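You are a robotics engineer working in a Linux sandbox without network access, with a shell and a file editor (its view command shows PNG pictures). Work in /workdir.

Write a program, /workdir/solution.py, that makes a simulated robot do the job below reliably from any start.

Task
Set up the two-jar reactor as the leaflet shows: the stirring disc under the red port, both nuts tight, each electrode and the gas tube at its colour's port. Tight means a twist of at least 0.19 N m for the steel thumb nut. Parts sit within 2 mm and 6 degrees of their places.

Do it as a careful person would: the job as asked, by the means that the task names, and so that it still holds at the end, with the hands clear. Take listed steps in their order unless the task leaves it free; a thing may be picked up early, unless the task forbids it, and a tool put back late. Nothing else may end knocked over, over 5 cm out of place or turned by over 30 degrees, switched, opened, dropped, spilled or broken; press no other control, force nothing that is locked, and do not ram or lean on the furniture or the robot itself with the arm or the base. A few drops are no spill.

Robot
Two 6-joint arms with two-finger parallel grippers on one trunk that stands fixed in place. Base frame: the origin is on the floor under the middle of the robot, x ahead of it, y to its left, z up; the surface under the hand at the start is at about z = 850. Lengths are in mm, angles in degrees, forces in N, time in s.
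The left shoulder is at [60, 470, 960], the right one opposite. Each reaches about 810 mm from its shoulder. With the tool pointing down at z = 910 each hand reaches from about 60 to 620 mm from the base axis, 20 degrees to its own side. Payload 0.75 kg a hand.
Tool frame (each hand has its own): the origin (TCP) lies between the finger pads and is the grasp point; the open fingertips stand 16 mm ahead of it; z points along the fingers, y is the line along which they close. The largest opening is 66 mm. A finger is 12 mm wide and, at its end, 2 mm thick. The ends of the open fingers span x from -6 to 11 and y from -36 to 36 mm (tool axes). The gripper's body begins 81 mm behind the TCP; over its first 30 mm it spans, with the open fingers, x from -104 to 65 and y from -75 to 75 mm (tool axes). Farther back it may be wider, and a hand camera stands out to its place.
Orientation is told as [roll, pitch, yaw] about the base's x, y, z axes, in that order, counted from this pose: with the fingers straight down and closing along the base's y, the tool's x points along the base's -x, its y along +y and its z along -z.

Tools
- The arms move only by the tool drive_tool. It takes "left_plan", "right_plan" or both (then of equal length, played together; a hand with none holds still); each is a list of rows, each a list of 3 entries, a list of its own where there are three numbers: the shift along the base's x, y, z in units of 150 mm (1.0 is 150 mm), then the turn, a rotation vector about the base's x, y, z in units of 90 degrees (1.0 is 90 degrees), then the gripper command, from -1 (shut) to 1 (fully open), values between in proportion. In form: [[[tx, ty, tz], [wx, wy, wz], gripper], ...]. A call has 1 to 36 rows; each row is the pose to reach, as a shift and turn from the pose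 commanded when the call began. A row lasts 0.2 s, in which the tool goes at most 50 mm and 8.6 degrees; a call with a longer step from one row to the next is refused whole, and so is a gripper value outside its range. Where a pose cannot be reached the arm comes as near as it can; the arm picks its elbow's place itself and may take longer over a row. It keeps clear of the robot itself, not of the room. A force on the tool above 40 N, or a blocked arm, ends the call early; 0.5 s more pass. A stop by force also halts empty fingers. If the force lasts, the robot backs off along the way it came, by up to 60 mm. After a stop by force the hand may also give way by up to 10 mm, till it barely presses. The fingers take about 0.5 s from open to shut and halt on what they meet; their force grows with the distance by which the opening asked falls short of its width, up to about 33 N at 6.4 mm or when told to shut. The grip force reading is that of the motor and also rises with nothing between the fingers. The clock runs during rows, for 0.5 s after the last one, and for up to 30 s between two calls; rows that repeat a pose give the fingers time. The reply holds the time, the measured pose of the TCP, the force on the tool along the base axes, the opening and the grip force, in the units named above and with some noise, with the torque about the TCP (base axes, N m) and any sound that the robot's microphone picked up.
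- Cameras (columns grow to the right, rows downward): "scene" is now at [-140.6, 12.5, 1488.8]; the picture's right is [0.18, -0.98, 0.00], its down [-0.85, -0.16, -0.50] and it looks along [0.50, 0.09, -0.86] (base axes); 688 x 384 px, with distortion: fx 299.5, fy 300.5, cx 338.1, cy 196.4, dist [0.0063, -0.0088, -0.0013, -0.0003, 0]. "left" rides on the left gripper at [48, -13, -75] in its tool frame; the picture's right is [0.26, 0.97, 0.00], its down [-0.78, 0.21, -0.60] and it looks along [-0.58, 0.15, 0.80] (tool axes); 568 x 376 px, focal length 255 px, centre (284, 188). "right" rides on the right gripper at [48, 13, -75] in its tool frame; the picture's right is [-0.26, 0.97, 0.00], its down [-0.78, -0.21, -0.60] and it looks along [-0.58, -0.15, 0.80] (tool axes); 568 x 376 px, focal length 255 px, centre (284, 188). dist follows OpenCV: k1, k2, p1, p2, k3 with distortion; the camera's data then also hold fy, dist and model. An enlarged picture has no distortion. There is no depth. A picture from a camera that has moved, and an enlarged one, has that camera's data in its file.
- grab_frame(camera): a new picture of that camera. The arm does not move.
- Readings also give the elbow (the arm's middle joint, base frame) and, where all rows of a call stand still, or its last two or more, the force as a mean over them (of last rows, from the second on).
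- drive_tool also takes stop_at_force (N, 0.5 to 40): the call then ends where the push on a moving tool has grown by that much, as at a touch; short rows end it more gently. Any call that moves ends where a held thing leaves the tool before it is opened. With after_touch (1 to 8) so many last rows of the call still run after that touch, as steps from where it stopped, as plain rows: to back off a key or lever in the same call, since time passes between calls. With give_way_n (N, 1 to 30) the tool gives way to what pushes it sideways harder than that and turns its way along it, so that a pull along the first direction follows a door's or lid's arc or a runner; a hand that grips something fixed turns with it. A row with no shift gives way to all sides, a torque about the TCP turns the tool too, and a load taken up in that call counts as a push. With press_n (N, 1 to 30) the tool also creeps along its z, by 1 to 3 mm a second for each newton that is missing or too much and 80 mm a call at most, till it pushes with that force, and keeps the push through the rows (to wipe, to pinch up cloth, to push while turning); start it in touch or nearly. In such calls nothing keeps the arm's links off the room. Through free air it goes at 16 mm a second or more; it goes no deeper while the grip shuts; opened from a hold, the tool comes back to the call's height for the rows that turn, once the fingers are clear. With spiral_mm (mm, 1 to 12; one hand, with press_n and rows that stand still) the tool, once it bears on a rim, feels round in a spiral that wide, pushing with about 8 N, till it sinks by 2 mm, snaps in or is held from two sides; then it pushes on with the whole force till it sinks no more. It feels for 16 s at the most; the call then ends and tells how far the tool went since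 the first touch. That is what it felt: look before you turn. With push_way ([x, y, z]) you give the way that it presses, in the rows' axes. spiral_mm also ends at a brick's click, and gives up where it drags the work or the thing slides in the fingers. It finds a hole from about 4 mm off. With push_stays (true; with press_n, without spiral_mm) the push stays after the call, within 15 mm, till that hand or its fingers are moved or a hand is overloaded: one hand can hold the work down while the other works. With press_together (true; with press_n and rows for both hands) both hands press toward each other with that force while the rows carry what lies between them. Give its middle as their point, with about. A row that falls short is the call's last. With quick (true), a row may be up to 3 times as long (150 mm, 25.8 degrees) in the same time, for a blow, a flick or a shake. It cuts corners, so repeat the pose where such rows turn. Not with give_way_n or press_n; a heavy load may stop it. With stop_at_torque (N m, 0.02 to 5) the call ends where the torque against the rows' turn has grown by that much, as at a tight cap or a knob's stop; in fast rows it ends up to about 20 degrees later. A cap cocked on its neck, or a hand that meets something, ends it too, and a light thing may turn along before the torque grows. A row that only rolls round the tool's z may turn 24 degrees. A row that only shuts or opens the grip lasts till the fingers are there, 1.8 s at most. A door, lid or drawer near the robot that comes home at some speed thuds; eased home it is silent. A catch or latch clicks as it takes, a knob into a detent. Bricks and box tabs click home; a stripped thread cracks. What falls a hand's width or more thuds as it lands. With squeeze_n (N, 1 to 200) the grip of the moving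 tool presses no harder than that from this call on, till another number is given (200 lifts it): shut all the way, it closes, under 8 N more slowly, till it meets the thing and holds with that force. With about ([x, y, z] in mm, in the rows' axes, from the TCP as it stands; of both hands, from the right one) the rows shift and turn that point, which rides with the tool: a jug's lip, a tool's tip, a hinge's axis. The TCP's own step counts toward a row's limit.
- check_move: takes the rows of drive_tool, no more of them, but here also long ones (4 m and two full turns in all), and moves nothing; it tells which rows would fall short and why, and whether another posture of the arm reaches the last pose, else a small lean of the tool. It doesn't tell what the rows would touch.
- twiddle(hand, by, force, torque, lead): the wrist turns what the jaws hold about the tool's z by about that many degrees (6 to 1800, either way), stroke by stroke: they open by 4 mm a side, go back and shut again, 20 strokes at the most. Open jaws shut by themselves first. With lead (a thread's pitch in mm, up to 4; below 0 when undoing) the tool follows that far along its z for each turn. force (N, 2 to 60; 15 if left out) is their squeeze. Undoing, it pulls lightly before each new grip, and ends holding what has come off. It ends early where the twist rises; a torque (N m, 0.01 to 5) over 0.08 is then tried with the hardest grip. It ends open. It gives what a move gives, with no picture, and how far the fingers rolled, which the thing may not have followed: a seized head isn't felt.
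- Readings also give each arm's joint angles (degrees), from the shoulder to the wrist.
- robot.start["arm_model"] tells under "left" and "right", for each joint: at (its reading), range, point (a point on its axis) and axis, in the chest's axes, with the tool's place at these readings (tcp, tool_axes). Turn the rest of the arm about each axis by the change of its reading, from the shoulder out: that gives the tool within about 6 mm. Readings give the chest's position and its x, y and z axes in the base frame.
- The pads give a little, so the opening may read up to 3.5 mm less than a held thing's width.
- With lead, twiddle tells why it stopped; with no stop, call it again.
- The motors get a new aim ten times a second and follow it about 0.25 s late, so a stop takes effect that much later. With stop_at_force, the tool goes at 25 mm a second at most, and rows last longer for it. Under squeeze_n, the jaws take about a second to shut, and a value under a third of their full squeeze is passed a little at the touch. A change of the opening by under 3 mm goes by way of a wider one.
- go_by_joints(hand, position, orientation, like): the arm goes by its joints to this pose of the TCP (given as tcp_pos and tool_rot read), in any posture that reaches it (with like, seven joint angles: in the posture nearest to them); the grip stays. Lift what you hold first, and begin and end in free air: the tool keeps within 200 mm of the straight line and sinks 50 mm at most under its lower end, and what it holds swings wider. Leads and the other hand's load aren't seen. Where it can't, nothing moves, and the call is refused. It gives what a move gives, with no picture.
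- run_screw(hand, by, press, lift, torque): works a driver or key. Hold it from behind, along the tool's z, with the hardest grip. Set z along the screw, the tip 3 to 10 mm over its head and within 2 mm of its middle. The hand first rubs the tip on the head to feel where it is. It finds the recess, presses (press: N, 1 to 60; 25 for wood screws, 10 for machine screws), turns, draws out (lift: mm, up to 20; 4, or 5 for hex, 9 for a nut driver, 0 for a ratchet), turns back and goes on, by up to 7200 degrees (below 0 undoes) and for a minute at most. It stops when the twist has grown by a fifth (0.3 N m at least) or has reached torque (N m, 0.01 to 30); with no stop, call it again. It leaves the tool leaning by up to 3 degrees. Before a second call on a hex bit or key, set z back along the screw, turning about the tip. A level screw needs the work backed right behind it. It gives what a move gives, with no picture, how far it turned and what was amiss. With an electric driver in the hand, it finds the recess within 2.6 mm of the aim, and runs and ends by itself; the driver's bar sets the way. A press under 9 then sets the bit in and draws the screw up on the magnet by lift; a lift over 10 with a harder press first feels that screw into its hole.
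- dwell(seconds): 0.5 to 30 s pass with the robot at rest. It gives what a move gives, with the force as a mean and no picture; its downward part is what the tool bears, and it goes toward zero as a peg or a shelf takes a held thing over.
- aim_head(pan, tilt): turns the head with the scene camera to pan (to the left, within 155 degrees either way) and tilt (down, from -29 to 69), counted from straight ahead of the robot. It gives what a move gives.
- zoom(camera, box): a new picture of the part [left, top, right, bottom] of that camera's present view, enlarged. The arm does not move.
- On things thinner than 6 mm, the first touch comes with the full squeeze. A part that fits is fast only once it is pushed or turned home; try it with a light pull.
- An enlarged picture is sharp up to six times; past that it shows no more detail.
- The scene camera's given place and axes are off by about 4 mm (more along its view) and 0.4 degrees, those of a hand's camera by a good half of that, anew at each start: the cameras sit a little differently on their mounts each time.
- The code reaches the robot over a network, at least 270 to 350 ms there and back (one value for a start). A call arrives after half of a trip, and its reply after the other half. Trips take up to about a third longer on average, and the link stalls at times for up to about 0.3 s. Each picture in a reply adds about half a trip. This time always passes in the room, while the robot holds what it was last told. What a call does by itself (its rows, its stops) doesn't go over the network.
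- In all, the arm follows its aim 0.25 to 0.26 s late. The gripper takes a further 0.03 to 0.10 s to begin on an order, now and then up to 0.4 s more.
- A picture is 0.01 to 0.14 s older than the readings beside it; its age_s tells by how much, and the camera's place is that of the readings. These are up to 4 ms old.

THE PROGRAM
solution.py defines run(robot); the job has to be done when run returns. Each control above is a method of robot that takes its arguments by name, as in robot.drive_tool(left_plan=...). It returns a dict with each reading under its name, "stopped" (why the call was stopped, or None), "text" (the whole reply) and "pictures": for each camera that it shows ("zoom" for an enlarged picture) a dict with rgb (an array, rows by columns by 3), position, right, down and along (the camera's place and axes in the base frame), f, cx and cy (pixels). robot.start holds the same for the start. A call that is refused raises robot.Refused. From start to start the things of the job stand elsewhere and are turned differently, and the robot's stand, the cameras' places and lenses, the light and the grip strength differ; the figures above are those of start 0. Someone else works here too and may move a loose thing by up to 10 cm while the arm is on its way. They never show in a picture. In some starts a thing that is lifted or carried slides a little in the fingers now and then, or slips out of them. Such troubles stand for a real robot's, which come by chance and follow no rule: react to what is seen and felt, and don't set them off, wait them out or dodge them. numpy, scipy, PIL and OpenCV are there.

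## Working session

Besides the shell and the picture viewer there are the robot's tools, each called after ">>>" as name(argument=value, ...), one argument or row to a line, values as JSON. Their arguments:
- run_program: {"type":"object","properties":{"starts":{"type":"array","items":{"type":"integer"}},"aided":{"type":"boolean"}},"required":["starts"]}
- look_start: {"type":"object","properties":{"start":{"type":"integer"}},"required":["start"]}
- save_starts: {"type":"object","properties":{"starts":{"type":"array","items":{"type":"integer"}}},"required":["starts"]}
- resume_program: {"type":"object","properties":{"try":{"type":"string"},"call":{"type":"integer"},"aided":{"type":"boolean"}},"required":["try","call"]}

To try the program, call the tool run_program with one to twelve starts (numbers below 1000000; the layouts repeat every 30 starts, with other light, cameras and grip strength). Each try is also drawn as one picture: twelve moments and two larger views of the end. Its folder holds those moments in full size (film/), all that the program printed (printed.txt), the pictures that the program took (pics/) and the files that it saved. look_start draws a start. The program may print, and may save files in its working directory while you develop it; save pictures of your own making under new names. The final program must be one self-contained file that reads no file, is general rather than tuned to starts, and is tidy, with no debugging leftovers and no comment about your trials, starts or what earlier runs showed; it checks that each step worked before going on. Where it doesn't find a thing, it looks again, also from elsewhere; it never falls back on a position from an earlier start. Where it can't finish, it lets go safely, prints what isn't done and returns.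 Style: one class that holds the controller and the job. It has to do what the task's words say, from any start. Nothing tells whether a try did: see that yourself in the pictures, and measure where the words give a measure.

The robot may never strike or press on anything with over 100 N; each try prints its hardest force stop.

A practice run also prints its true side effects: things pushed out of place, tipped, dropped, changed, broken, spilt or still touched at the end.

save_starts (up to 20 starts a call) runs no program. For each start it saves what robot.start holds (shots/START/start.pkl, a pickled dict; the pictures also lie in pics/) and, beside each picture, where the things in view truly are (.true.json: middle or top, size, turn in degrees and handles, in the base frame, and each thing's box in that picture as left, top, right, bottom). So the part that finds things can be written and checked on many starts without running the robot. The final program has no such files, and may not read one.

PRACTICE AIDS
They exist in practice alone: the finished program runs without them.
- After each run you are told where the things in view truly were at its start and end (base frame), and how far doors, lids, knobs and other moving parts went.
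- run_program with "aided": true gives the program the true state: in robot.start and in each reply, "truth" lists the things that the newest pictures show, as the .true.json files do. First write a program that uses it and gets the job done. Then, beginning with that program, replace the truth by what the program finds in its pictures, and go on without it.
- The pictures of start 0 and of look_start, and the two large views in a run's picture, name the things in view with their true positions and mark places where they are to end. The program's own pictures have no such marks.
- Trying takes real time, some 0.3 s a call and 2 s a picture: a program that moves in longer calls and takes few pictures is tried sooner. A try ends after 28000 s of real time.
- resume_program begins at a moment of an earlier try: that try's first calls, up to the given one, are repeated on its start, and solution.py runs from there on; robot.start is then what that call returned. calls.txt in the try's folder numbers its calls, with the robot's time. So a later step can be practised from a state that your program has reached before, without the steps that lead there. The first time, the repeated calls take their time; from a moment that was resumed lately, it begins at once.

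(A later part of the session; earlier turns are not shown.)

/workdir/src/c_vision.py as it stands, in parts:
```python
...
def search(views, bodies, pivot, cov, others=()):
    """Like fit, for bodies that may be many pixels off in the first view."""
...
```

```bash
cd /workdir; for s in 0 5 6; do echo "=== $s"; grep -E "plan|stall|trouble|truth|sits_|over" runs/024_start$s/log.txt | cut -c1-170 | head -70; done
```

```text
=== 0
70 156s plan nut right -20 10.11 [101.7 -127.6 0.0 -0.0 0.0 -0.0] [-64.0 -40.0 0.0 0.0 0.0 135.0]
91 206s plan jar left 10 0.72 [-28.0 278.3 0.1 0.1 -0.1 0.0] [0.0 -52.0 14.0 0.0 0.0 -60.0]
98 223s trouble the jar has gone from under the hand
98 223s truth [('jar', '[-3.0 223.0 35.0]', 0), ('collar', '[57.0 463.0 1.0]', 0), ('jar', '[56.0 161.0 35.0]', 0), ('collar', '[101.0 369.0 7.0]', 0), ('disc', '[38.0 32
98 223s plan jar left 15 1.33 [-27.5 277.4 -0.0 0.0 -0.2 -0.5] [0.0 -52.0 14.0 0.0 0.0 -75.0]
104 230s trouble the jar is not where it was
104 230s truth [('jar', '[-3.0 223.0 35.0]', 0), ('collar', '[57.0 463.0 1.0]', 0), ('jar', '[56.0 161.0 35.0]', 0), ('collar', '[101.0 369.0 7.0]', 0), ('disc', '[38.0 3
108 241s sits_jar sc 0.22 n 165 [-0.3 0.1 -0.7 -0.5 -2.4 -0.0]
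111 246s sits_jar sc 0.40 n 166 [-0.3 0.2 -0.6 0.1 -2.5 -0.0]
114 282s plan jar left 15 2.05 [-2.4 223.4 0.0 -0.1 -0.1 -0.0] [0.0 -52.0 14.0 0.0 0.0 -45.0]
146 341s stall 8.42
159 355s stall 7.82
170 368s sits_jar sc 0.80 n 168 [-0.1 0.0 -0.3 0.1 -0.1 -0.0]
170 368s truth [('jar', '[0.0 -52.0 49.0]', 0), ('jar', '[56.0 161.0 35.0]', 0), ('jar stand', '[0.0 0.0 57.0]', 0)]
170 368s plan jar left 0 0.00 [56.2 162.3 -0.0 0.0 -0.1 0.1] [0.0 52.0 14.0 0.0 0.0 60.0]
204 422s stall 7.29
221 441s sits_jar sc 0.76 n 174 [0.1 -0.2 -0.6 0.3 0.0 0.0]
221 441s truth [('jar', '[0.0 -52.0 49.0]', 0), ('jar', '[0.0 51.0 49.0]', 0), ('jar stand', '[0.0 0.0 57.0]', 0)]
221 441s plan disc left 0 0.00 [38.0 322.8 0.1 0.0 0.0 0.0] [0.0 52.0 18.0 0.0 0.0 0.0]
239 476s over [0.4 0.1 42.4 -0.1 -0.1 0.1] [0.2 0.1 1.1] 23.49
244 482s sits_disc sc 0.66 n 63 [1.0 0.5 -0.0 -0.0 -0.0 -0.0]
244 482s truth [('disc', '[1.0 52.0 23.0]', 0), ('jar stand', '[0.0 0.0 57.0]', 0)]
244 482s plan collar left 15 1.00 [57.2 463.9 -6.1 -0.2 0.1 0.0] [0.0 -52.0 77.0 0.0 0.0 -90.0]
278 540s sits_collar sc 0.65 n 177 [-0.2 0.4 -1.8 -1.0 -0.8 -0.0]
278 540s truth [('collar', '[0.0 -51.0 84.0]', 0), ('collar', '[101.0 369.0 7.0]', 0), ('jar stand', '[0.0 0.0 57.0]', 0)]
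278 540s plan collar left 0 0.00 [101.9 369.5 0.0 -0.1 0.1 -0.0] [0.0 52.0 77.0 0.0 0.0 45.0]
312 596s sits_collar sc 0.78 n 176 [-0.2 -0.6 -1.2 0.7 0.0 -0.0]
312 596s truth [('collar', '[0.0 -51.0 84.0]', 0), ('collar', '[0.0 51.0 84.0]', 0), ('jar stand', '[0.0 0.0 57.0]', 0)]
312 596s plan lid right 10 0.47 [-63.6 -265.5 0.7 -0.1 -0.0 -2.8] [0.0 0.0 92.0 0.0 0.0 0.0]
349 659s sits_lid sc 0.95 n 281 [0.1 -0.2 0.5 -0.2 -0.1 -0.2]
349 659s truth [('lid', '[1.0 0.0 97.0]', 0), ('jar stand', '[0.0 0.0 57.0]', 0)]
349 659s plan nut left 5 0.13 [82.8 98.3 0.1 0.0 0.0 -0.0] [0.0 98.0 108.3 0.0 0.0 0.0]
380 718s stall 4.55
393 733s stall 4.85
411 752s sits_nut sc 0.58 n 92 [-0.1 -0.2 -1.6 0.8 -0.2 0.0]
414 757s sits_nut sc 0.63 n 93 [-0.1 -0.3 -1.7 1.0 -0.1 0.0]
414 757s truth [('nut', '[0.0 98.0 115.0]', 0), ('nut', '[-64.0 -39.0 6.0]', 0)]
417 763s sits_nut sc 0.60 n 91 [-0.2 -0.1 -0.3 0.2 -0.2 -0.0]
507 924s sits_nut sc 0.60 n 92 [-0.2 -0.3 -1.0 0.6 -0.6 0.0]
507 924s plan nut right 10 0.44 [-63.8 -39.8 -0.1 0.0 0.0 135.0] [0.0 -98.0 108.3 0.0 0.0 0.0]
540 979s sits_nut sc 0.49 n 93 [-0.2 -0.4 -2.0 0.9 -0.3 -0.0]
543 983s sits_nut sc 0.56 n 93 [-0.1 -0.2 -1.7 0.8 -0.2 0.0]
543 983s trouble the nut is not seen in its place
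543 983s truth [('jar', '[1.0 -52.0 49.0]', 0), ('collar', '[2.0 -51.0 84.0]', 0), ('jar', '[3.0 51.0 49.0]', 0), ('collar', '[3.0 51.0 84.0]', 0), ('disc', '[3.0 52.0 23
546 988s sits_nut sc 0.54 n 92 [-0.1 -0.2 -1.3 0.5 -0.3 0.0]
549 993s sits_nut sc 0.60 n 92 [-0.2 -0.2 -1.2 0.8 -0.4 -0.0]
549 993s truth [('nut', '[3.0 98.0 109.0]', 0), ('nut', '[0.0 -98.0 115.0]', 0)]
552 999s sits_nut sc 0.53 n 91 [-0.1 -0.2 -1.9 0.1 -0.4 -0.0]
555 1004s sits_nut sc 0.62 n 91 [-0.1 -0.3 -1.9 0.3 -0.5 0.0]
650 1179s sits_nut sc 0.52 n 91 [-0.0 -0.2 -1.4 0.3 -0.2 0.0]
653 1183s sits_nut sc 0.55 n 92 [-0.1 -0.1 -1.8 0.2 -0.2 0.0]
653 1183s trouble the nut is not seen down on the lid
653 1183s truth [('jar', '[2.0 -52.0 49.0]', 0), ('collar', '[2.0 -51.0 84.0]', 0), ('jar', '[3.0 52.0 49.0]', 0), ('collar', '[3.0 51.0 84.0]', 0), ('disc', '[3.0 52.0 2
656 1188s sits_nut sc 0.56 n 92 [-0.0 -0.1 -1.6 0.1 -0.1 -0.0]
659 1193s sits_nut sc 0.61 n 91 [-0.1 -0.2 -1.7 0.3 -0.2 0.0]
704 1262s sits_nut sc 0.56 n 92 [-0.0 -0.1 -1.9 0.1 -0.0 -0.0]
707 1267s sits_nut sc 0.65 n 91 [-0.1 -0.2 -1.7 0.3 -0.2 -0.0]
707 1267s plan bushing left 0 0.00 [43.6 217.7 0.0 -0.1 -0.0 -0.0] [14.0 59.0 93.0 0.0 0.0 0.0]
742 1320s sits_bushing sc 0.81 n 83 [0.0 0.2 0.2 -0.4 -0.3 0.0]
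742 1320s truth [('bushing', '[18.0 60.0 102.0]', 0), ('bushing', '[-70.0 49.0 9.0]', 0), ('bushing', '[150.0 -201.0 3.0]', 0)]
742 1320s plan bushing left 5 0.11 [-70.6 49.3 -0.0 -0.0 -0.1 -0.2] [-14.0 59.0 93.0 0.0 0.0 0.0]
773 1366s sits_bushing sc 0.73 n 83 [0.1 -0.3 -0.5 1.6 0.6 0.0]
773 1366s truth [('bushing', '[18.0 60.0 102.0]', 0), ('bushing', '[-10.0 59.0 102.0]', 0), ('bushing', '[150.0 -201.0 3.0]', 0)]
773 1366s plan bushing right -20 2.33 [150.7 -198.7 -5.9 -0.0 0.0 -0.0] [-14.0 -59.0 93.0 0.0 0.0 165.0]
809 1433s sits_bushing sc 0.92 n 66 [-0.0 0.1 -1.3 -0.1 -0.4 0.0]
812 1437s sits_bushing sc 0.95 n 66 [-0.0 0.1 -1.1 -0.0 -0.2 0.0]
812 1437s trouble the bushing is not seen in its place
812 1437s truth [('jar', '[2.0 -51.0 49.0]', 0), ('collar', '[2.0 -51.0 84.0]', 0), ('jar', '[3.0 52.0 49.0]', 0), ('collar', '[3.0 52.0 84.0]', 0), ('disc', '[3.0 53.0 2
815 1441s sits_bushing sc 0.96 n 66 [-0.1 0.2 -1.1 -0.3 -0.6 0.0]
818 1446s sits_bushing sc 0.93 n 66 [-0.1 0.2 -1.2 -0.3 -0.4 0.0]
=== 5
46 113s plan nut right -10 21.75 [71.0 -102.5 -0.0 -0.0 0.0 -0.0] [-64.0 -40.0 0.0 0.0 0.0 150.0]
68 164s plan bushing left 15 1.70 [61.2 -4.3 -0.1 0.0 -0.1 0.0] [-64.0 0.0 0.0 0.0 0.0 0.0]
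95 222s plan jar left 20 2.66 [-28.2 181.2 0.1 0.1 -0.0 -0.0] [0.0 -52.0 14.0 0.0 0.0 -60.0]
128 279s stall 7.71
138 291s stall 8.24
148 302s stall 7.03
161 318s sits_jar sc 0.80 n 167 [-0.0 -0.1 -0.2 0.1 -0.0 -0.0]
161 318s truth [('jar', '[0.0 -52.0 49.0]', 0), ('jar', '[61.0 214.0 35.0]', 0), ('jar stand', '[0.0 0.0 57.0]', 0)]
161 318s plan jar left -5 0.11 [62.3 215.0 0.3 0.1 -0.1 0.0] [0.0 52.0 14.0 0.0 0.0 60.0]
191 370s stall 7.29
208 390s sits_jar sc 0.81 n 177 [-0.1 -0.4 0.0 0.3 -0.2 -0.0]
208 390s truth [('jar', '[0.0 -53.0 49.0]', 0), ('jar', '[0.0 51.0 49.0]', 0)]
208 390s plan disc left 0 0.03 [-12.5 449.1 -6.0 0.0 -0.0 -0.0] [0.0 52.0 18.0 0.0 0.0 75.0]
231 436s over [-0.0 -0.2 40.8 0.0 0.1 0.1] [1.1 0.0 0.5] 24.84
236 441s sits_disc sc 0.65 n 63 [-1.8 -0.9 -0.1 -0.1 0.0 -0.0]
236 441s truth [('disc', '[-2.0 51.0 23.0]', 0)]
236 441s plan collar left 25 2.78 [-46.0 342.5 0.0 -0.2 0.0 0.0] [0.0 -52.0 77.0 0.0 0.0 -60.0]
266 498s sits_collar sc 0.75 n 176 [0.0 0.0 -0.5 0.1 0.2 0.0]
266 498s truth [('collar', '[1.0 -52.0 84.0]', 0), ('collar', '[103.0 364.0 7.0]', 0), ('jar stand', '[0.0 0.0 57.0]', 0)]
266 498s plan collar left 0 0.05 [103.8 364.5 0.0 -0.1 0.1 -1.7] [0.0 52.0 77.0 0.0 0.0 75.0]
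299 551s sits_collar sc 0.78 n 176 [0.2 0.4 -0.1 -1.0 0.2 -0.0]
299 551s truth [('collar', '[1.0 -52.0 84.0]', 0), ('collar', '[1.0 52.0 84.0]', 0)]
299 551s plan lid right 20 2.77 [-65.9 -262.7 0.2 -0.2 -0.1 0.0] [0.0 0.0 92.0 0.0 0.0 0.0]
324 603s stall 22.19
332 612s stall 22.04
347 631s sits_lid sc 0.95 n 307 [-0.2 -0.6 -0.3 0.3 -0.3 0.2]
347 631s truth [('lid', '[1.0 -1.0 97.0]', 0), ('jar stand', '[0.0 0.0 57.0]', 0)]
347 631s plan nut left -5 0.11 [92.3 117.6 0.0 -0.0 0.0 0.0] [0.0 98.0 108.3 0.0 0.0 30.0]
379 686s stall 5.37
394 703s sits_nut sc 0.23 n 90 [-0.1 0.1 0.1 -0.2 -0.3 0.0]
397 708s sits_nut sc 0.14 n 93 [-0.1 -0.0 -1.0 -0.0 -0.3 0.0]
397 708s trouble the nut is not seen in its place
397 708s truth [('jar', '[1.0 -53.0 49.0]', 0), ('collar', '[1.0 -53.0 84.0]', 0), ('jar', '[1.0 52.0 49.0]', 0), ('collar', '[1.0 52.0 84.0]', 0), ('disc', '[-2.0 52.0 2
400 713s sits_nut sc 0.27 n 93 [-0.2 0.2 -0.7 -0.5 -0.2 -0.0]
403 717s sits_nut sc 0.40 n 93 [-0.2 0.2 -0.4 -0.8 -0.5 -0.0]
466 930s plan nut left -25 3.27 [-63.7 -40.3 0.0 0.0 0.0 150.2] [0.0 98.0 108.3 0.0 0.0 45.0]
497 990s stall 13.29
508 1003s stall 13.04
519 1016s stall 13.22
531 1031s stall 12.76
538 1040s stall 13.69
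549 1054s stall 13.37
560 1066s stall 13.25
571 1080s stall 13.60
582 1093s stall 13.12
593 1108s stall 13.25
605 1122s stall 13.55
616 1136s stall 13.14
629 1152s stall 13.13
641 1167s stall 13.30
653 1181s stall 13.28
664 1194s stall 13.22
665 1194s trouble the nut does not go in
665 1194s truth [('jar', '[1.0 -53.0 49.0]', 0), ('collar', '[1.0 -53.0 84.0]', 0), ('jar', '[1.0 51.0 49.0]', 0), ('collar', '[1.0 52.0 84.0]', 0), ('lid', '[1.0 -2.0 97
679 1224s sits_nut sc 0.44 n 82 [-0.1 0.1 -0.4 -0.4 -0.7 0.0]
682 1229s sits_nut sc 0.47 n 90 [-0.2 0.3 -0.5 -0.6 -0.6 -0.0]
740 1425s plan nut left 25 11.03 [-62.0 -37.1 0.3 0.1 -0.1 -164.8] [0.0 98.0 108.3 0.0 0.0 -150.0]
773 1488s stall 12.57
783 1500s stall 12.89
796 1516s stall 12.39
808 1532s stall 12.95
818 1544s stall 12.67
831 1560s stall 12.58
843 1576s stall 13.06
856 1591s stall 12.58
866 1604s stall 13.03
878 1619s stall 12.69
888 1631s stall 12.97
899 1644s stall 12.71
910 1657s stall 12.77
=== 6
72 157s plan nut right -10 0.89 [94.8 -105.5 0.0 -0.0 0.0 0.0] [-64.0 -40.0 0.0 0.0 0.0 150.0]
98 208s plan jar left 10 0.83 [76.8 290.4 0.0 0.1 0.0 -0.0] [0.0 -52.0 14.0 0.0 0.0 -60.0]
124 259s stall 11.92
146 284s sits_jar sc 0.76 n 168 [-0.1 0.1 0.0 -0.0 -0.0 -0.0]
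146 284s truth [('jar', '[-34.0 163.0 35.0]', 0), ('jar', '[0.0 -52.0 49.0]', 0), ('jar stand', '[0.0 0.0 57.0]', 0)]
146 284s plan jar left 0 0.00 [-34.3 164.1 0.1 0.1 0.0 0.0] [0.0 52.0 14.0 0.0 0.0 60.0]
180 340s stall 7.19
198 360s sits_jar sc 0.68 n 181 [0.3 0.0 -0.3 0.5 0.2 0.0]
198 360s truth [('jar', '[0.0 51.0 49.0]', 0), ('jar', '[0.0 -52.0 49.0]', 0), ('jar stand', '[0.0 0.0 57.0]', 0)]
198 360s plan disc left 0 0.00 [19.1 353.3 0.0 0.0 -0.0 -0.0] [0.0 52.0 18.0 0.0 0.0 0.0]
219 400s over [0.0 -0.4 40.5 -0.0 0.0 0.1] [0.6 -0.8 1.6] 24.79
224 405s sits_disc sc 0.66 n 63 [-1.2 0.4 -0.1 0.0 0.1 -0.0]
224 405s truth [('disc', '[-1.0 52.0 23.0]', 0), ('jar stand', '[0.0 0.0 57.0]', 0)]
224 405s plan collar left 15 1.00 [-53.4 318.6 -0.0 -0.2 0.1 1.2] [0.0 -52.0 77.0 0.0 0.0 -75.0]
256 460s sits_collar sc 0.71 n 176 [0.2 0.6 -1.3 -0.5 -0.3 0.0]
256 460s truth [('collar', '[0.0 -51.0 84.0]', 0), ('collar', '[60.0 455.0 1.0]', 0), ('jar stand', '[0.0 0.0 57.0]', 0)]
256 460s plan collar left 0 0.00 [61.1 455.9 -6.0 -0.3 0.1 0.0] [0.0 52.0 77.0 0.0 0.0 45.0]
286 512s sits_collar sc 0.78 n 176 [0.2 -0.5 -0.7 0.5 0.5 -0.0]
286 512s truth [('collar', '[0.0 -51.0 84.0]', 0), ('collar', '[1.0 51.0 84.0]', 0), ('jar stand', '[0.0 0.0 57.0]', 0)]
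286 512s plan lid right 10 0.47 [-64.5 -265.3 0.4 -0.1 0.0 -2.1] [0.0 0.0 92.0 0.0 0.0 0.0]
319 569s sits_lid sc 0.95 n 281 [0.3 -0.6 0.2 -0.0 -0.1 -0.0]
319 569s truth [('lid', '[-1.0 -1.0 97.0]', 0), ('jar stand', '[0.0 0.0 57.0]', 0)]
319 569s plan nut left -5 0.11 [94.5 106.3 0.1 0.0 0.0 -0.0] [0.0 98.0 108.3 0.0 0.0 0.0]
358 630s sits_nut sc 0.32 n 90 [0.1 0.1 0.3 -0.5 0.3 -0.0]
361 634s sits_nut sc 0.51 n 91 [0.1 0.4 1.4 -1.3 0.5 0.0]
361 634s trouble the nut is not seen in its place
361 634s truth [('jar', '[1.0 51.0 49.0]', 0), ('collar', '[0.0 -51.0 84.0]', 0), ('jar', '[0.0 -51.0 49.0]', 0), ('collar', '[1.0 51.0 84.0]', 0), ('disc', '[-1.0 51.0 2
364 639s sits_nut sc 0.62 n 91 [0.1 0.5 1.5 -1.1 0.2 0.0]
364 639s truth [('nut', '[0.0 98.0 115.0]', 0), ('nut', '[-63.0 -39.0 6.0]', 0), ('jar stand', '[0.0 0.0 57.0]', 0)]
367 645s sits_nut sc 0.41 n 91 [0.2 0.3 -0.3 -0.6 1.0 -0.0]
370 650s sits_nut sc 0.45 n 91 [0.2 0.3 -0.4 -0.9 0.7 0.0]
370 650s trouble the nut is not seen on its stud
370 650s truth [('jar', '[1.0 51.0 49.0]', 0), ('collar', '[0.0 -51.0 84.0]', 0), ('jar', '[0.0 -51.0 49.0]', 0), ('collar', '[1.0 51.0 84.0]', 0), ('disc', '[-1.0 51.0 2
373 654s sits_nut sc 0.39 n 91 [0.2 0.3 -0.2 -0.6 0.9 -0.0]
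376 659s sits_nut sc 0.42 n 91 [0.2 0.2 -0.1 -0.9 0.7 -0.0]
376 659s trouble the nut is not seen on its stud
376 659s truth [('jar', '[1.0 51.0 49.0]', 0), ('collar', '[0.0 -51.0 84.0]', 0), ('jar', '[0.0 -51.0 49.0]', 0), ('collar', '[1.0 51.0 84.0]', 0), ('disc', '[-1.0 51.0 2
379 664s sits_nut sc 0.36 n 91 [0.2 0.3 -0.1 -0.8 0.8 0.0]
382 668s sits_nut sc 0.44 n 91 [0.2 0.3 -0.2 -1.0 0.6 0.0]
382 668s trouble the nut is not seen on its stud
382 668s truth [('jar', '[1.0 51.0 49.0]', 0), ('collar', '[0.0 -51.0 84.0]', 0), ('jar', '[0.0 -51.0 49.0]', 0), ('collar', '[1.0 51.0 84.0]', 0), ('disc', '[-1.0 51.0 2
385 673s sits_nut sc 0.36 n 91 [0.2 0.3 -0.2 -0.7 0.8 0.0]
388 678s sits_nut sc 0.60 n 91 [0.4 0.4 -0.7 -0.9 1.1 0.0]
474 833s sits_nut sc 0.41 n 92 [0.2 0.4 0.0 -0.7 0.7 -0.0]
477 838s sits_nut sc 0.48 n 91 [0.2 0.3 -0.1 -0.7 0.6 0.0]
477 838s trouble the nut is not seen down on the lid
477 838s truth [('jar', '[1.0 52.0 49.0]', 0), ('collar', '[-1.0 -51.0 84.0]', 0), ('jar', '[0.0 -51.0 49.0]', 0), ('collar', '[1.0 52.0 84.0]', 0), ('disc', '[0.0 52.0 2
480 842s sits_nut sc 0.41 n 91 [0.2 0.4 0.0 -0.7 0.5 0.0]
483 847s sits_nut sc 0.50 n 92 [0.2 0.3 -0.4 -0.7 0.7 -0.0]
483 847s trouble the nut is not seen on its stud
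483 847s truth [('jar', '[1.0 52.0 49.0]', 0), ('collar', '[-1.0 -51.0 84.0]', 0), ('jar', '[0.0 -51.0 49.0]', 0), ('collar', '[1.0 52.0 84.0]', 0), ('disc', '[0.0 52.0 2
```

View /workdir/start0/pics/000_scene.png

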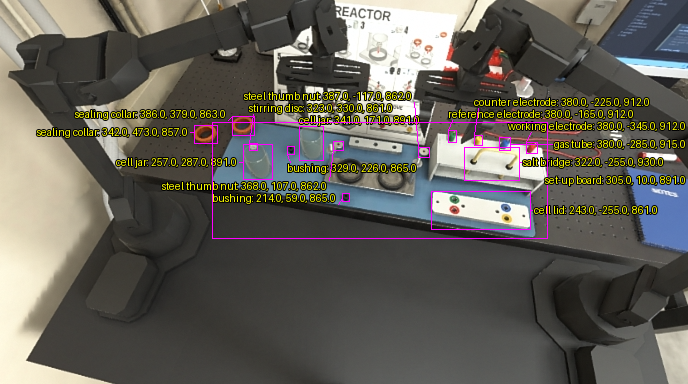

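```bash
cd /workdir; sed -n '/plan jar/,$p' runs/024_start19/log.txt | cut -c1-150 | head -60; ls runs/024_start19/*.pkl
```

```text
59 142s plan jar left 0 0.00 [-28.6 181.6 0.2 0.2 -0.0 -0.0] [0.0 -52.0 14.0 0.0 0.0 45.0]
62 154s look l sc 0.82 n 271 [0.3 -0.2 -0.1 0.0 -0.0 0.0]
63 154s see_jar sc 0.90 n 184 [1.0 -1.2 0.0 -0.2 -0.1 -0.0] True [-27.5 180.3 0.2 0.0 -0.1 -0.0] 0.38
65 157s see_jar sc 0.89 n 181 [-0.1 0.6 0.4 -0.1 0.0 -0.0] True [-27.6 180.9 0.6 -0.0 -0.1 -0.1] 0.38
70 165s grip [-0.2 0.0 -1.4 0.1 -0.3 -0.2] 56.10
71 167s checkpoint
73 172s held sc 0.77 n 181 [-0.5 -0.1 -0.3 -0.2 -0.0 -0.0] sc 0.74 n 181 [-0.5 -0.1 -0.3 0.1 -0.3 -0.0]
74 172s look l sc 0.67 n 458 [0.1 1.2 0.4 -0.1 -0.0 -0.0]
75 172s host sc 0.58 n 584 [0.2 -0.2 0.1 0.0 -0.0 0.0]
78 186s down [0.7 -1.3 21.3 -0.2 -0.1 -0.1] 3.26 [1.0 -1.3 0.1]
79 187s down [-0.5 1.4 13.3 0.2 0.1 -0.1] 0 [0.5 -2.0 0.6]
80 188s down [-0.5 1.5 13.1 0.2 0.1 -0.1] 2.00 [-1.5 2.6 -0.6]
81 189s down [0.2 0.1 12.2 -0.0 0.0 0.0] 3.20 [-0.5 1.1 -0.9]
82 190s down [-0.2 0.0 9.5 0.1 0.2 0.0] 0 [-1.6 1.5 0.2]
83 191s down [-0.3 -0.5 9.4 0.1 0.2 -0.1] 2.10 [-1.5 3.9 2.8]
84 192s down [-0.6 -0.8 7.9 -0.0 0.2 -0.1] 0 [-2.0 3.1 10.7]
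85 193s down [-0.6 -1.0 7.8 -0.3 0.0 -0.1] 2.01 [-2.9 2.5 12.3]
86 194s down [-0.7 -1.0 7.7 -0.4 0.0 -0.1] 4.12 [-2.9 3.9 12.0]
87 195s down [-0.7 -1.1 7.6 -0.6 -0.1 -0.1] 6.23 [-5.0 5.6 14.0]
91 200s stall 7.57
92 200s held sc 0.76 n 181 [-0.0 0.0 0.0 0.4 -0.4 -0.0] sc 0.75 n 181 [-0.0 0.0 0.0 0.4 -0.4 -0.0]
93 202s down [-1.4 0.6 13.9 0.6 -0.4 -0.2] 3.41 [3.4 -4.8 -0.9]
94 203s down [-1.2 -0.0 13.6 0.6 -0.5 -0.3] 5.31 [1.9 -3.0 0.0]
95 204s down [-0.4 -0.1 12.7 0.4 -0.4 -0.1] 6.61 [1.3 -4.2 -0.7]
99 209s stall 12.69
100 209s held sc 0.73 n 181 [-0.0 0.0 -0.0 0.0 0.0 -0.0] sc 0.73 n 181 [-0.0 0.0 -0.0 0.0 0.0 -0.0]
101 212s down [0.2 0.5 17.7 0.2 0.3 -0.1] 0 [-0.6 1.0 0.0]
102 213s down [0.3 -1.1 17.3 -0.1 0.1 -0.1] 1.71 [0.8 -0.6 0.7]
103 214s down [-0.3 0.2 13.5 0.1 0.2 -0.1] 0 [0.5 -1.2 0.4]
104 215s down [-0.8 -0.1 10.8 0.1 0.2 -0.1] 0 [1.5 -1.1 0.2]
105 216s down [-0.6 -0.4 9.4 0.1 0.2 -0.0] 0 [-1.3 3.1 1.1]
106 217s down [-0.5 0.3 8.2 0.2 0.3 -0.0] 0 [-0.8 1.1 8.1]
107 218s down [-0.3 0.1 8.1 -0.0 0.2 -0.0] 2.01 [-0.4 3.6 11.8]
108 219s down [-0.4 0.0 8.1 -0.1 0.1 -0.0] 4.21 [-2.8 3.1 12.6]
109 220s down [-0.4 0.1 8.0 -0.1 0.1 -0.0] 6.31 [-2.7 5.5 12.3]
113 224s stall 7.96
114 224s held sc 0.75 n 181 [0.0 -0.0 0.0 0.0 -0.1 -0.0] sc 0.75 n 181 [0.0 -0.0 0.0 0.0 -0.1 -0.0]
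115 227s down [0.3 -1.1 15.3 0.1 -0.0 0.1] 2.71 [1.5 -3.0 -0.4]
116 228s down [-0.6 0.8 11.9 0.4 0.1 0.1] 0 [2.6 -5.7 -0.3]
117 229s down [-0.4 0.3 10.6 0.2 0.2 -0.0] 0 [2.1 -5.7 -0.1]
118 230s down [-0.3 -0.7 10.6 -0.0 0.1 -0.0] 2.20 [0.5 -2.9 0.4]
119 231s down [-1.0 -1.2 8.5 -0.1 0.1 -0.1] 0 [0.6 -4.1 -0.5]
120 232s down [-1.0 -1.2 8.2 -0.2 0.2 -0.1] 1.90 [1.4 -2.8 3.4]
121 234s down [-1.0 -1.2 8.2 -0.6 -0.0 -0.2] 4.12 [0.1 -4.3 4.0]
122 234s down [-1.1 -1.0 7.8 -0.8 -0.2 -0.4] 5.93 [0.8 -4.3 5.2]
123 236s down [-1.0 -1.0 7.8 -1.2 -0.4 -0.4] 8.16 [-0.2 -3.5 7.9]
127 240s stall 7.83
128 240s held sc 0.70 n 181 [-0.0 -0.0 0.0 -0.2 0.3 0.0] sc 0.70 n 181 [-0.0 -0.0 0.0 -0.3 0.3 0.0]
129 243s down [1.6 2.5 13.1 -0.2 0.3 0.3] 2.50 [0.6 -2.0 -1.2]
130 244s down [0.9 1.8 13.0 -0.2 0.3 0.1] 4.60 [-1.1 2.8 -2.4]
131 245s down [0.0 -0.1 13.4 -0.5 0.2 -0.1] 7.21 [-2.0 3.8 -1.7]
133 247s stall 13.39
134 247s held sc 0.75 n 181 [0.0 0.0 -0.0 0.1 -0.0 -0.0] sc 0.76 n 181 [0.0 0.0 -0.0 0.1 -0.0 -0.0]
135 250s down [0.3 -0.9 16.5 0.2 0.0 -0.3] 0 [1.8 -2.8 0.5]
136 251s down [-0.3 0.0 13.0 0.4 0.1 0.1] 0 [1.4 -3.1 -0.1]
137 252s down [-0.0 0.3 11.8 0.3 0.0 0.1] 0 [1.4 -2.4 0.6]
138 253s down [-0.1 -0.3 10.3 0.2 0.0 0.1] 0 [1.4 -3.1 0.1]
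139 254s down [-0.4 0.2 8.0 0.3 0.1 0.1] 0 [1.9 -3.1 0.6]
140 256s down [-0.1 -0.4 8.0 0.1 -0.1 0.1] 2.11 [1.2 -1.9 4.8]
141 257s down [-0.8 -0.9 7.4 -0.1 -0.1 0.1] 3.71 [0.5 -2.4 5.4]
runs/024_start19/ck272.pkl
runs/024_start19/ck334.pkl
runs/024_start19/ck344.pkl
runs/024_start19/ck37.pkl
runs/024_start19/ck371.pkl
runs/024_start19/ck381.pkl
runs/024_start19/ck71.pkl
runs/024_start19/views.pkl
```

```bash
cd /workdir; for s in 10 2 19; do echo "=== $s"; grep -E "plan|stall|trouble|sits_|over" runs/024_start$s/log.txt | cut -c1-110 | awk '{ if ($3=="stall") {printf "%s:%s ", $1, $4} else print }' | head -50; done
```

```text
=== 10
72 147s plan nut left 45 15.38 [94.4 -104.3 -0.0 -0.0 -0.0 -0.0] [-64.0 -120.0 0.0 0.0 0.0 -15.0]
98 209s plan jar left 20 2.04 [-27.7 180.9 0.2 0.1 0.1 0.0] [0.0 -52.0 14.0 0.0 0.0 -45.0]
131:7.60 142:7.85 155 318s sits_jar sc 0.74 n 166 [-0.1 0.1 -0.4 -0.5 -0.2 -0.0]
155 318s plan jar left 0 0.00 [71.3 179.9 0.0 -0.0 -0.1 -0.0] [0.0 52.0 14.0 0.0 0.0 60.0]
187:8.41 204 390s sits_jar sc 0.72 n 182 [-0.3 0.0 0.2 0.2 -0.3 0.0]
204 390s plan disc left -5 0.11 [11.5 277.9 0.1 -0.0 -0.0 -0.0] [0.0 52.0 18.0 0.0 0.0 75.0]
225 431s over [0.0 0.5 44.2 0.1 0.1 -0.0] [3.3 -2.9 1.2] 21.15
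230 437s sits_disc sc 0.69 n 61 [-0.7 1.7 -0.1 -0.0 0.0 -0.0]
230 437s plan collar left 20 2.49 [-43.1 378.1 -0.0 0.1 -0.0 -0.4] [0.0 -52.0 77.0 0.0 0.0 -45.0]
266 498s sits_collar sc 0.76 n 177 [0.1 -0.0 -0.6 0.2 0.4 -0.0]
266 498s plan collar left -5 0.11 [42.7 399.5 -2.3 -11.3 0.0 -0.0] [0.0 52.0 77.0 0.0 0.0 75.0]
298 556s sits_collar sc 0.27 n 171 [-0.2 -0.0 0.6 0.2 -0.6 0.0]
301 560s sits_collar sc 0.31 n 171 [-0.3 0.1 0.2 -0.4 -1.0 -0.0]
301 560s trouble the collar is not seen in its place
304 565s sits_collar sc 0.78 n 173 [-0.8 0.3 0.3 -1.1 -1.7 -0.0]
304 565s plan lid right -40 31.37 [-62.6 -327.6 0.4 -0.0 0.3 179.0] [0.0 0.0 92.0 0.0 0.0 180.0]
333:21.22 349 643s sits_lid sc 0.89 n 373 [0.3 0.0 0.5 0.3 0.4 0.1]
352 647s sits_lid sc 0.67 n 367 [0.8 0.3 1.0 0.1 0.9 -0.0]
352 647s trouble the lid is not seen in its place
356 660s sits_lid sc 0.77 n 467 [0.4 0.4 0.8 0.2 0.2 0.2]
356 660s plan nut left 25 2.78 [-63.4 -120.3 0.1 0.0 0.0 -14.5] [0.0 98.0 108.3 0.0 0.0 0.0]
361 673s trouble the nut has gone from under the hand
361 673s plan nut left 25 3.43 [-61.5 -121.0 0.3 -0.0 -0.0 -14.5] [0.0 98.0 108.3 0.0 0.0 0.0]
367 681s trouble the nut is not where it was
370 687s sits_nut sc 0.12 n 93 [0.0 -0.0 0.2 0.1 0.1 -0.0]
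373 691s sits_nut sc 0.09 n 93 [-0.0 -0.0 -0.2 0.2 0.3 0.0]
376 717s plan nut left 5 3.77 [94.8 105.8 0.0 -0.0 0.0 0.0] [0.0 98.0 108.3 0.0 0.0 45.0]
407:5.07 418:4.81 436 804s sits_nut sc 0.51 n 92 [-0.1 -0.0 -2.6 -0.3 0.1 0.0]
439 809s sits_nut sc 0.47 n 92 [-0.5 0.0 -2.4 -0.3 -1.4 0.0]
439 809s trouble the nut is not seen in its place
442 813s sits_nut sc 0.53 n 92 [-0.1 -0.1 -1.9 -0.2 -0.3 0.0]
445 817s sits_nut sc 0.53 n 93 [-0.2 -0.0 -2.0 0.2 -0.4 0.0]
507 1012s plan nut left -45 9.35 [-41.1 -174.0 0.1 -0.0 -0.0 0.0] [0.0 98.0 108.3 0.0 0.0 105.0]
539:13.36 551:13.20 563:12.50 575:12.67 588:13.10 601:12.88 613:12.86 625:12.85 637:13.21 649:13.20 662:13.21 674:13.30 686:13.25 697:13.36 709:13.30 722:13.21 723 1293s trouble the nut does not go in
=== 2
149 447s plan nut right 5 26.00 [72.9 -98.4 0.0 -0.0 0.0 0.0] [-64.0 -40.0 0.0 0.0 0.0 0.0]
169 495s plan jar left 25 2.78 [-28.2 181.8 0.1 0.2 0.1 -0.0] [0.0 -52.0 14.0 0.0 0.0 -60.0]
198:8.70 209:8.15 226 602s sits_jar sc 0.88 n 165 [-0.2 0.1 0.0 -0.0 -0.0 -0.0]
226 602s plan jar left 0 0.00 [70.7 180.2 0.0 0.1 -0.0 0.0] [0.0 52.0 14.0 0.0 0.0 60.0]
258:8.05 269:8.04 280:8.17 289:7.98 301:8.51 314:8.86 323:8.24 335:8.97 347:10.37 361:10.74 371:8.74 384:11.09 393:10.65 409:9.72 426:7.23 436:8.94 437 862s trouble the jar does not go in
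447 886s plan jar left 10 0.65 [70.1 180.3 0.3 -0.1 -0.1 -0.0] [0.0 52.0 14.0 0.0 0.0 -75.0]
478:7.05 489:8.08 498:11.01 510:7.76 521:7.05 530:8.61 540:8.23 554:7.99 562:11.20 577:8.43 591:8.55 601:8.19 610:8.30 621:7.59 631:8.00 642:8.80 643 1126s trouble the jar does not go in
653 1149s plan jar left 0 0.06 [70.6 180.3 0.7 -0.1 -0.1 -2.4] [0.0 52.0 14.0 0.0 0.0 -60.0]
689:8.13 705 1222s sits_jar sc 0.78 n 176 [0.1 0.2 -0.4 0.2 0.2 -0.0]
705 1222s plan disc left 0 0.10 [-0.3 398.6 -3.5 -18.0 -0.2 0.0] [0.0 52.0 18.0 0.0 0.0 75.0]
724 1265s over [0.3 -0.2 45.4 0.1 0.1 0.1] [1.5 -0.1 0.9] 20.25
729 1270s sits_disc sc 0.55 n 61 [1.0 -5.1 -0.1 0.0 0.0 0.0]
729 1270s plan collar left 25 2.78 [46.3 293.4 0.0 -0.2 0.2 -0.0] [0.0 -52.0 77.0 0.0 0.0 -60.0]
763 1334s sits_collar sc 0.74 n 176 [0.2 -0.3 0.1 0.8 0.5 -0.0]
763 1334s plan collar left -5 0.11 [-46.0 308.8 0.0 -0.2 0.2 -0.0] [0.0 52.0 77.0 0.0 0.0 60.0]
798 1392s sits_collar sc 0.79 n 175 [-0.2 0.1 -0.6 -0.4 -0.5 0.0]
798 1392s plan lid right -25 5.03 [-62.7 -305.9 1.2 0.1 -0.0 -179.8] [0.0 0.0 92.0 0.0 0.0 180.0]
837 1461s sits_lid sc 0.99 n 313 [-0.7 0.6 0.7 0.3 -0.6 0.2]
840 1465s sits_lid sc 0.79 n 300 [0.8 -0.0 -0.1 -0.1 1.7 0.1]
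840 1465s trouble the lid is not seen in its place
844 1478s sits_lid sc 0.84 n 450 [0.0 0.4 0.9 0.3 0.2 0.0]
844 1478s plan nut left -5 0.20 [94.1 106.5 0.1 -0.0 0.0 -0.0] [0.0 98.0 108.3 0.0 0.0 45.0]
876 1528s sits_nut sc 0.38 n 91 [-0.3 -0.1 -1.5 0.4 -0.7 0.0]
879 1532s sits_nut sc 0.52 n 87 [-0.5 -0.2 -0.8 0.6 -1.1 0.0]
879 1532s trouble the nut is not seen in its place
882 1537s sits_nut sc 0.35 n 88 [-0.2 -0.1 -0.4 0.3 -0.8 0.0]
885 1541s sits_nut sc 0.67 n 85 [-0.4 -0.2 -0.6 0.9 -1.3 0.0]
888 1549s sits_nut sc 0.34 n 92 [-0.1 -0.2 -0.4 0.5 -0.7 -0.0]
891 1554s sits_nut sc 0.42 n 92 [-0.3 -0.3 -0.6 0.8 -0.5 0.0]
891 1554s trouble the nut is not seen on its stud
894 1559s sits_nut sc 0.40 n 92 [-0.2 -0.3 -0.4 0.5 -0.6 -0.0]
897 1564s sits_nut sc 0.46 n 92 [-0.3 -0.3 -0.6 0.7 -0.5 0.0]
897 1564s trouble the nut is not seen on its stud
=== 19
59 142s plan jar left 0 0.00 [-28.6 181.6 0.2 0.2 -0.0 -0.0] [0.0 -52.0 14.0 0.0 0.0 45.0]
91:7.57 99:12.69 113:7.96 127:7.83 133:13.39 146:6.18 156:11.73 166:7.80 179:8.95 188:11.12 200:11.44 209:7.83 216:20.86 232:8.30 243:8.22 251:11.31 252 383s trouble the jar does not go in
262 404s plan jar left 0 0.07 [-27.8 180.8 0.5 -0.0 -0.1 0.1] [0.0 -52.0 14.0 0.0 0.0 -60.0]
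292:8.39 304:8.95 319:8.82 334 496s sits_jar sc 0.63 n 183 [0.1 0.2 -0.2 -0.3 -0.4 -0.0]
334 496s plan jar left 0 0.00 [84.9 217.5 0.1 -0.0 -0.0 -0.0] [0.0 52.0 14.0 0.0 0.0 60.0]
371 552s sits_jar sc 0.69 n 172 [0.0 -0.2 -0.3 -0.1 0.1 0.0]
371 552s plan disc left 0 0.00 [-1.2 398.6 -3.1 -18.3 -0.7 0.0] [0.0 52.0 18.0 0.0 0.0 0.0]
390 594s over [0.3 0.4 44.0 -0.1 -0.1 -0.1] [0.1 -0.8 1.4] 20.97
395 600s sits_disc sc 0.28 n 63 [-6.9 -8.1 -0.1 -0.0 -0.0 -0.0]
398 606s sits_disc sc 0.39 n 60 [-10.0 -9.1 -0.0 0.1 -0.0 0.0]
398 606s trouble the disc is not seen in its place
401 613s sits_disc sc 0.27 n 63 [-7.2 -7.9 -0.1 0.0 -0.0 -0.0]
404 620s sits_disc sc 0.36 n 60 [-9.9 -9.1 -0.0 0.0 -0.0 -0.0]
463 810s trouble no disc is found
466 816s sits_disc sc 0.29 n 63 [-8.2 -5.1 -0.0 0.0 -0.0 0.0]
469 822s sits_disc sc 0.27 n 56 [-9.7 -6.5 0.0 0.0 -0.0 0.0]
531 1025s trouble no disc is found
534 1030s sits_disc sc 0.23 n 60 [-8.9 -4.5 -0.0 0.0 -0.1 0.0]
537 1036s sits_disc sc 0.22 n 62 [-9.7 -5.6 -0.0 0.0 -0.0 0.0]
598 1234s trouble no disc is found
601 1240s sits_disc sc 0.18 n 41 [-8.1 -6.6 0.0 0.0 -0.0 0.0]
604 1245s sits_disc sc 0.41 n 57 [-11.9 -7.9 -0.0 0.0 -0.0 0.0]
672 1468s trouble no disc is found
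```

```bash
cd /workdir; cat dev/replay.py dev/lay.py; ls runs/024_start19 | head -20; cat runs/024_start19/printed.txt | tail; head -5 runs/024_start19/calls.txt; free -m
```

```text
from wrap import *
import glob,json
def pic(f):
    d=json.load(open(f[:-4]+'.json'));d['rgb']=cv2.imread(f)[...,::-1].copy();return d
class RobotR:
    Refused=Exception
    def __init__(s,i): s.start=pickle.load(open(f'/workdir/shots/{i%30}/start.pkl','rb'))
    def grab_frame(s,camera): return {'pictures':{camera:s.next}}
class Replay(Reactor):
    def __init__(s,run):
        i=int(run.split('start')[1]);super().__init__(RobotR(i));s.dir='/workdir/runs/'+run
        s.files=sorted(f for f in glob.glob(s.dir+'/pics/*.png') if '/000_' not in f)
        p=pic(s.files[0]);view=view_of(p,told_pose(p));s.origin,sc=board_place(view,[s.board,s.stand],s.shades)
        for arm in s.arms: arm.base=shift(*arm.shoulder-s.origin)
    def see(s,f):
        arm=s.arms['right' in f];s.robot.next=pic(f);return arm,s.look(arm)
RUNS=['017_start%d'%i for i in(2,3,4,5,8,9,15,16,17,19)]
import json,glob,numpy as np
def layout(i):
    T={}
    for f in sorted(glob.glob(f'/workdir/shots/{i}/pics/*.true.json')):
        for t in json.load(open(f))['things']: T[(t['name'],tuple(t['centre']))]=t
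    return list(T.values())
def stand(L):
    for n,o in (('set-up board',(20,0)),('salt bridge',(37,-265)),('reference electrode',(95,-175)),('working electrode',(95,-355)),('counter electrode',(95,-235))):
        b=[t for t in L if t['name']==n]
        if b: return np.array(b[0]['centre'][:2])-o
if __name__=='__main__':
  for i in range(20):
    L=layout(i);s=stand(L)
    if s is None: print(i,'?');continue
    dl=lambda p:int(np.hypot(p[0]-60,p[1]-470));dr=lambda p:int(np.hypot(p[0]-60,p[1]+470))
    g=lambda n:''.join('(%d,%d)'%tuple(np.array(t['centre'][:2])-s) for t in L if n in t['name'])
    print(i,s.astype(int),'L>Rwell',dl(s+[0,-52]),'R>green',dr(s+[14,59]),'nuts',dl(s+[0,98]),dr(s+[0,-98]),'|nut',g('nut'),'|bush',g('bush'),'|jar',g('jar'),'|col',g('collar'),'|d',g('disc'),'|lid',g('lid'))
calls.log
calls.txt
ck272.pkl
ck334.pkl
ck344.pkl
ck37.pkl
ck371.pkl
ck381.pkl
ck71.pkl
film
film.png
log.txt
ov
pics
printed.txt
solution.py
views.pkl
survey 101s 25 pics cpu 58 missing [] disc(-1,398):4mm,18deg
Mishap: the jar does not go in.
Mishap: the disc is not seen in its place.
Mishap: no disc is found.
Mishap: no disc is found.
Mishap: no disc is found.
Mishap: no disc is found.
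cut off at disc
1468s 218 pics cpu 399
1 1.4 s drive_tool
2 3.0 s drive_tool
3 7.4 s drive_tool
4 11.8 s drive_tool
5 12.1 s zoom
               total        used        free      shared  buff/cache   available
Mem:            3987         359        3409          13         449        3627
Swap:              0           0           0
```

```bash
cd /workdir; python3 - <<'E'
import re
for s in (0,5):
    L=[l.split() for l in open(f'runs/024_start{s}/calls.log')]
    t=0;acc={}
    for l in L:
        dt=float(l[1])-t;t=float(l[1]);k=l[2]
        rows=0
        if k=='drive_tool':
            rows=int(re.search(r"plan': (\d+)",' '.join(l)).group(1))
        a=acc.setdefault(k,[0,0,0]);a[0]+=1;a[1]+=dt;a[2]+=rows
    print(s,t,acc)
E
sed -n 170,222p runs/024_start0/calls.log | cut -c1-70
```

```text
0 1567.6 {'drive_tool': [629, 1564.3999999999999, 2582], 'zoom': [138, 0.0, 0], 'grab_frame': [72, 0.0, 0], 'go_by_joints': [3, 3.2000000000000455, 0]}
5 2478.3 {'drive_tool': [1050, 2476.0, 4227], 'zoom': [173, 0.0, 0], 'grab_frame': [117, 0.0, 0], 'go_by_joints': [2, 2.2999999999999545, 0]}
170 367.7 zoom {'camera': 'left', 'box': [148.71842273545604, 0.0, 427
171 374.8 drive_tool {'left_plan': 9} None | left joints allow a turn 
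172 374.8 grab_frame {'camera': 'left'} None | taken
173 374.8 zoom {'camera': 'left', 'box': [166.9110856041441, 17.066511
174 378.5 drive_tool {'left_plan': 3} None | left joints allow a turn 
175 378.5 zoom {'camera': 'left', 'box': [157.42533358521047, 23.78469
176 380.4 drive_tool {'left_plan': 1} None | left joints allow a turn 
177 382.3 drive_tool {'left_plan': 5} None | left joints allow a turn 
178 383.4 drive_tool {'left_plan': 1} None | left joints allow a turn 
179 384.8 drive_tool {'left_plan': 2} None | left joints allow a turn 
180 386.6 drive_tool {'left_plan': 5} None | left joints allow a turn 
181 391.0 drive_tool {'left_plan': 14} None | left joints allow a turn
182 391.0 zoom {'camera': 'left', 'box': [111.99073602186647, 28.27793
183 391.0 grab_frame {'camera': 'left'} None | taken
184 391.0 zoom {'camera': 'left', 'box': [297.2540909169022, 0.0, 563.
185 400.2 drive_tool {'left_plan': 20} None | left joints allow a turn
186 401.2 drive_tool {'left_plan': 1} None | left joints allow a turn 
187 402.4 drive_tool {'left_plan': 1} None | left joints allow a turn 
188 403.4 drive_tool {'left_plan': 1} None | left joints allow a turn 
189 404.8 drive_tool {'left_plan': 1} None | left joints allow a turn 
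190 406.2 drive_tool {'left_plan': 3} None | left joints allow a turn 
191 407.3 drive_tool {'left_plan': 1} None | left joints allow a turn 
192 408.4 drive_tool {'left_plan': 1} None | left joints allow a turn 
193 409.4 drive_tool {'left_plan': 1} None | left joints allow a turn 
194 410.5 drive_tool {'left_plan': 1} None | left joints allow a turn 
195 411.6 drive_tool {'left_plan': 1} None | left joints allow a turn 
196 412.8 drive_tool {'left_plan': 1} None | left joints allow a turn 
197 413.9 drive_tool {'left_plan': 1} None | left joints allow a turn 
198 415.0 drive_tool {'left_plan': 1} None | left joints allow a turn 
199 416.1 drive_tool {'left_plan': 1} None | left joints allow a turn 
200 417.2 drive_tool {'left_plan': 1} None | left joints allow a turn 
201 418.3 drive_tool {'left_plan': 1} None | left joints allow a turn 
202 419.3 drive_tool {'left_plan': 1} None | left joints allow a turn 
203 420.4 drive_tool {'left_plan': 1} None | left joints allow a turn 
204 421.5 drive_tool {'left_plan': 1} None | left joints allow a turn 
205 421.5 zoom {'camera': 'left', 'box': [112.46334304244263, 28.49109
206 424.2 drive_tool {'left_plan': 1} None | left joints allow a turn 
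207 425.4 drive_tool {'left_plan': 1} None | left joints allow a turn 
208 426.5 drive_tool {'left_plan': 1} None | left joints allow a turn 
209 427.6 drive_tool {'left_plan': 1} None | left joints allow a turn 
210 428.7 drive_tool {'left_plan': 1} None | left joints allow a turn 
211 429.8 drive_tool {'left_plan': 1} None | left joints allow a turn 
212 430.9 drive_tool {'left_plan': 1} None | left joints allow a turn 
213 432.0 drive_tool {'left_plan': 1} None | left joints allow a turn 
214 433.1 drive_tool {'left_plan': 1} None | left joints allow a turn 
215 434.2 drive_tool {'left_plan': 1} None | left joints allow a turn 
216 435.3 drive_tool {'left_plan': 1} None | left joints allow a turn 
217 436.8 drive_tool {'left_plan': 2} None | left joints allow a turn 
218 439.1 drive_tool {'left_plan': 7} None | left joints allow a turn 
219 440.9 drive_tool {'left_plan': 3} None | left joints allow a turn 
220 440.9 grab_frame {'camera': 'left'} None | taken
221 440.9 zoom {'camera': 'left', 'box': [137.60864703796577, 0.0, 432
222 449.1 drive_tool {'left_plan': 16} None | left joints allow a turn
```

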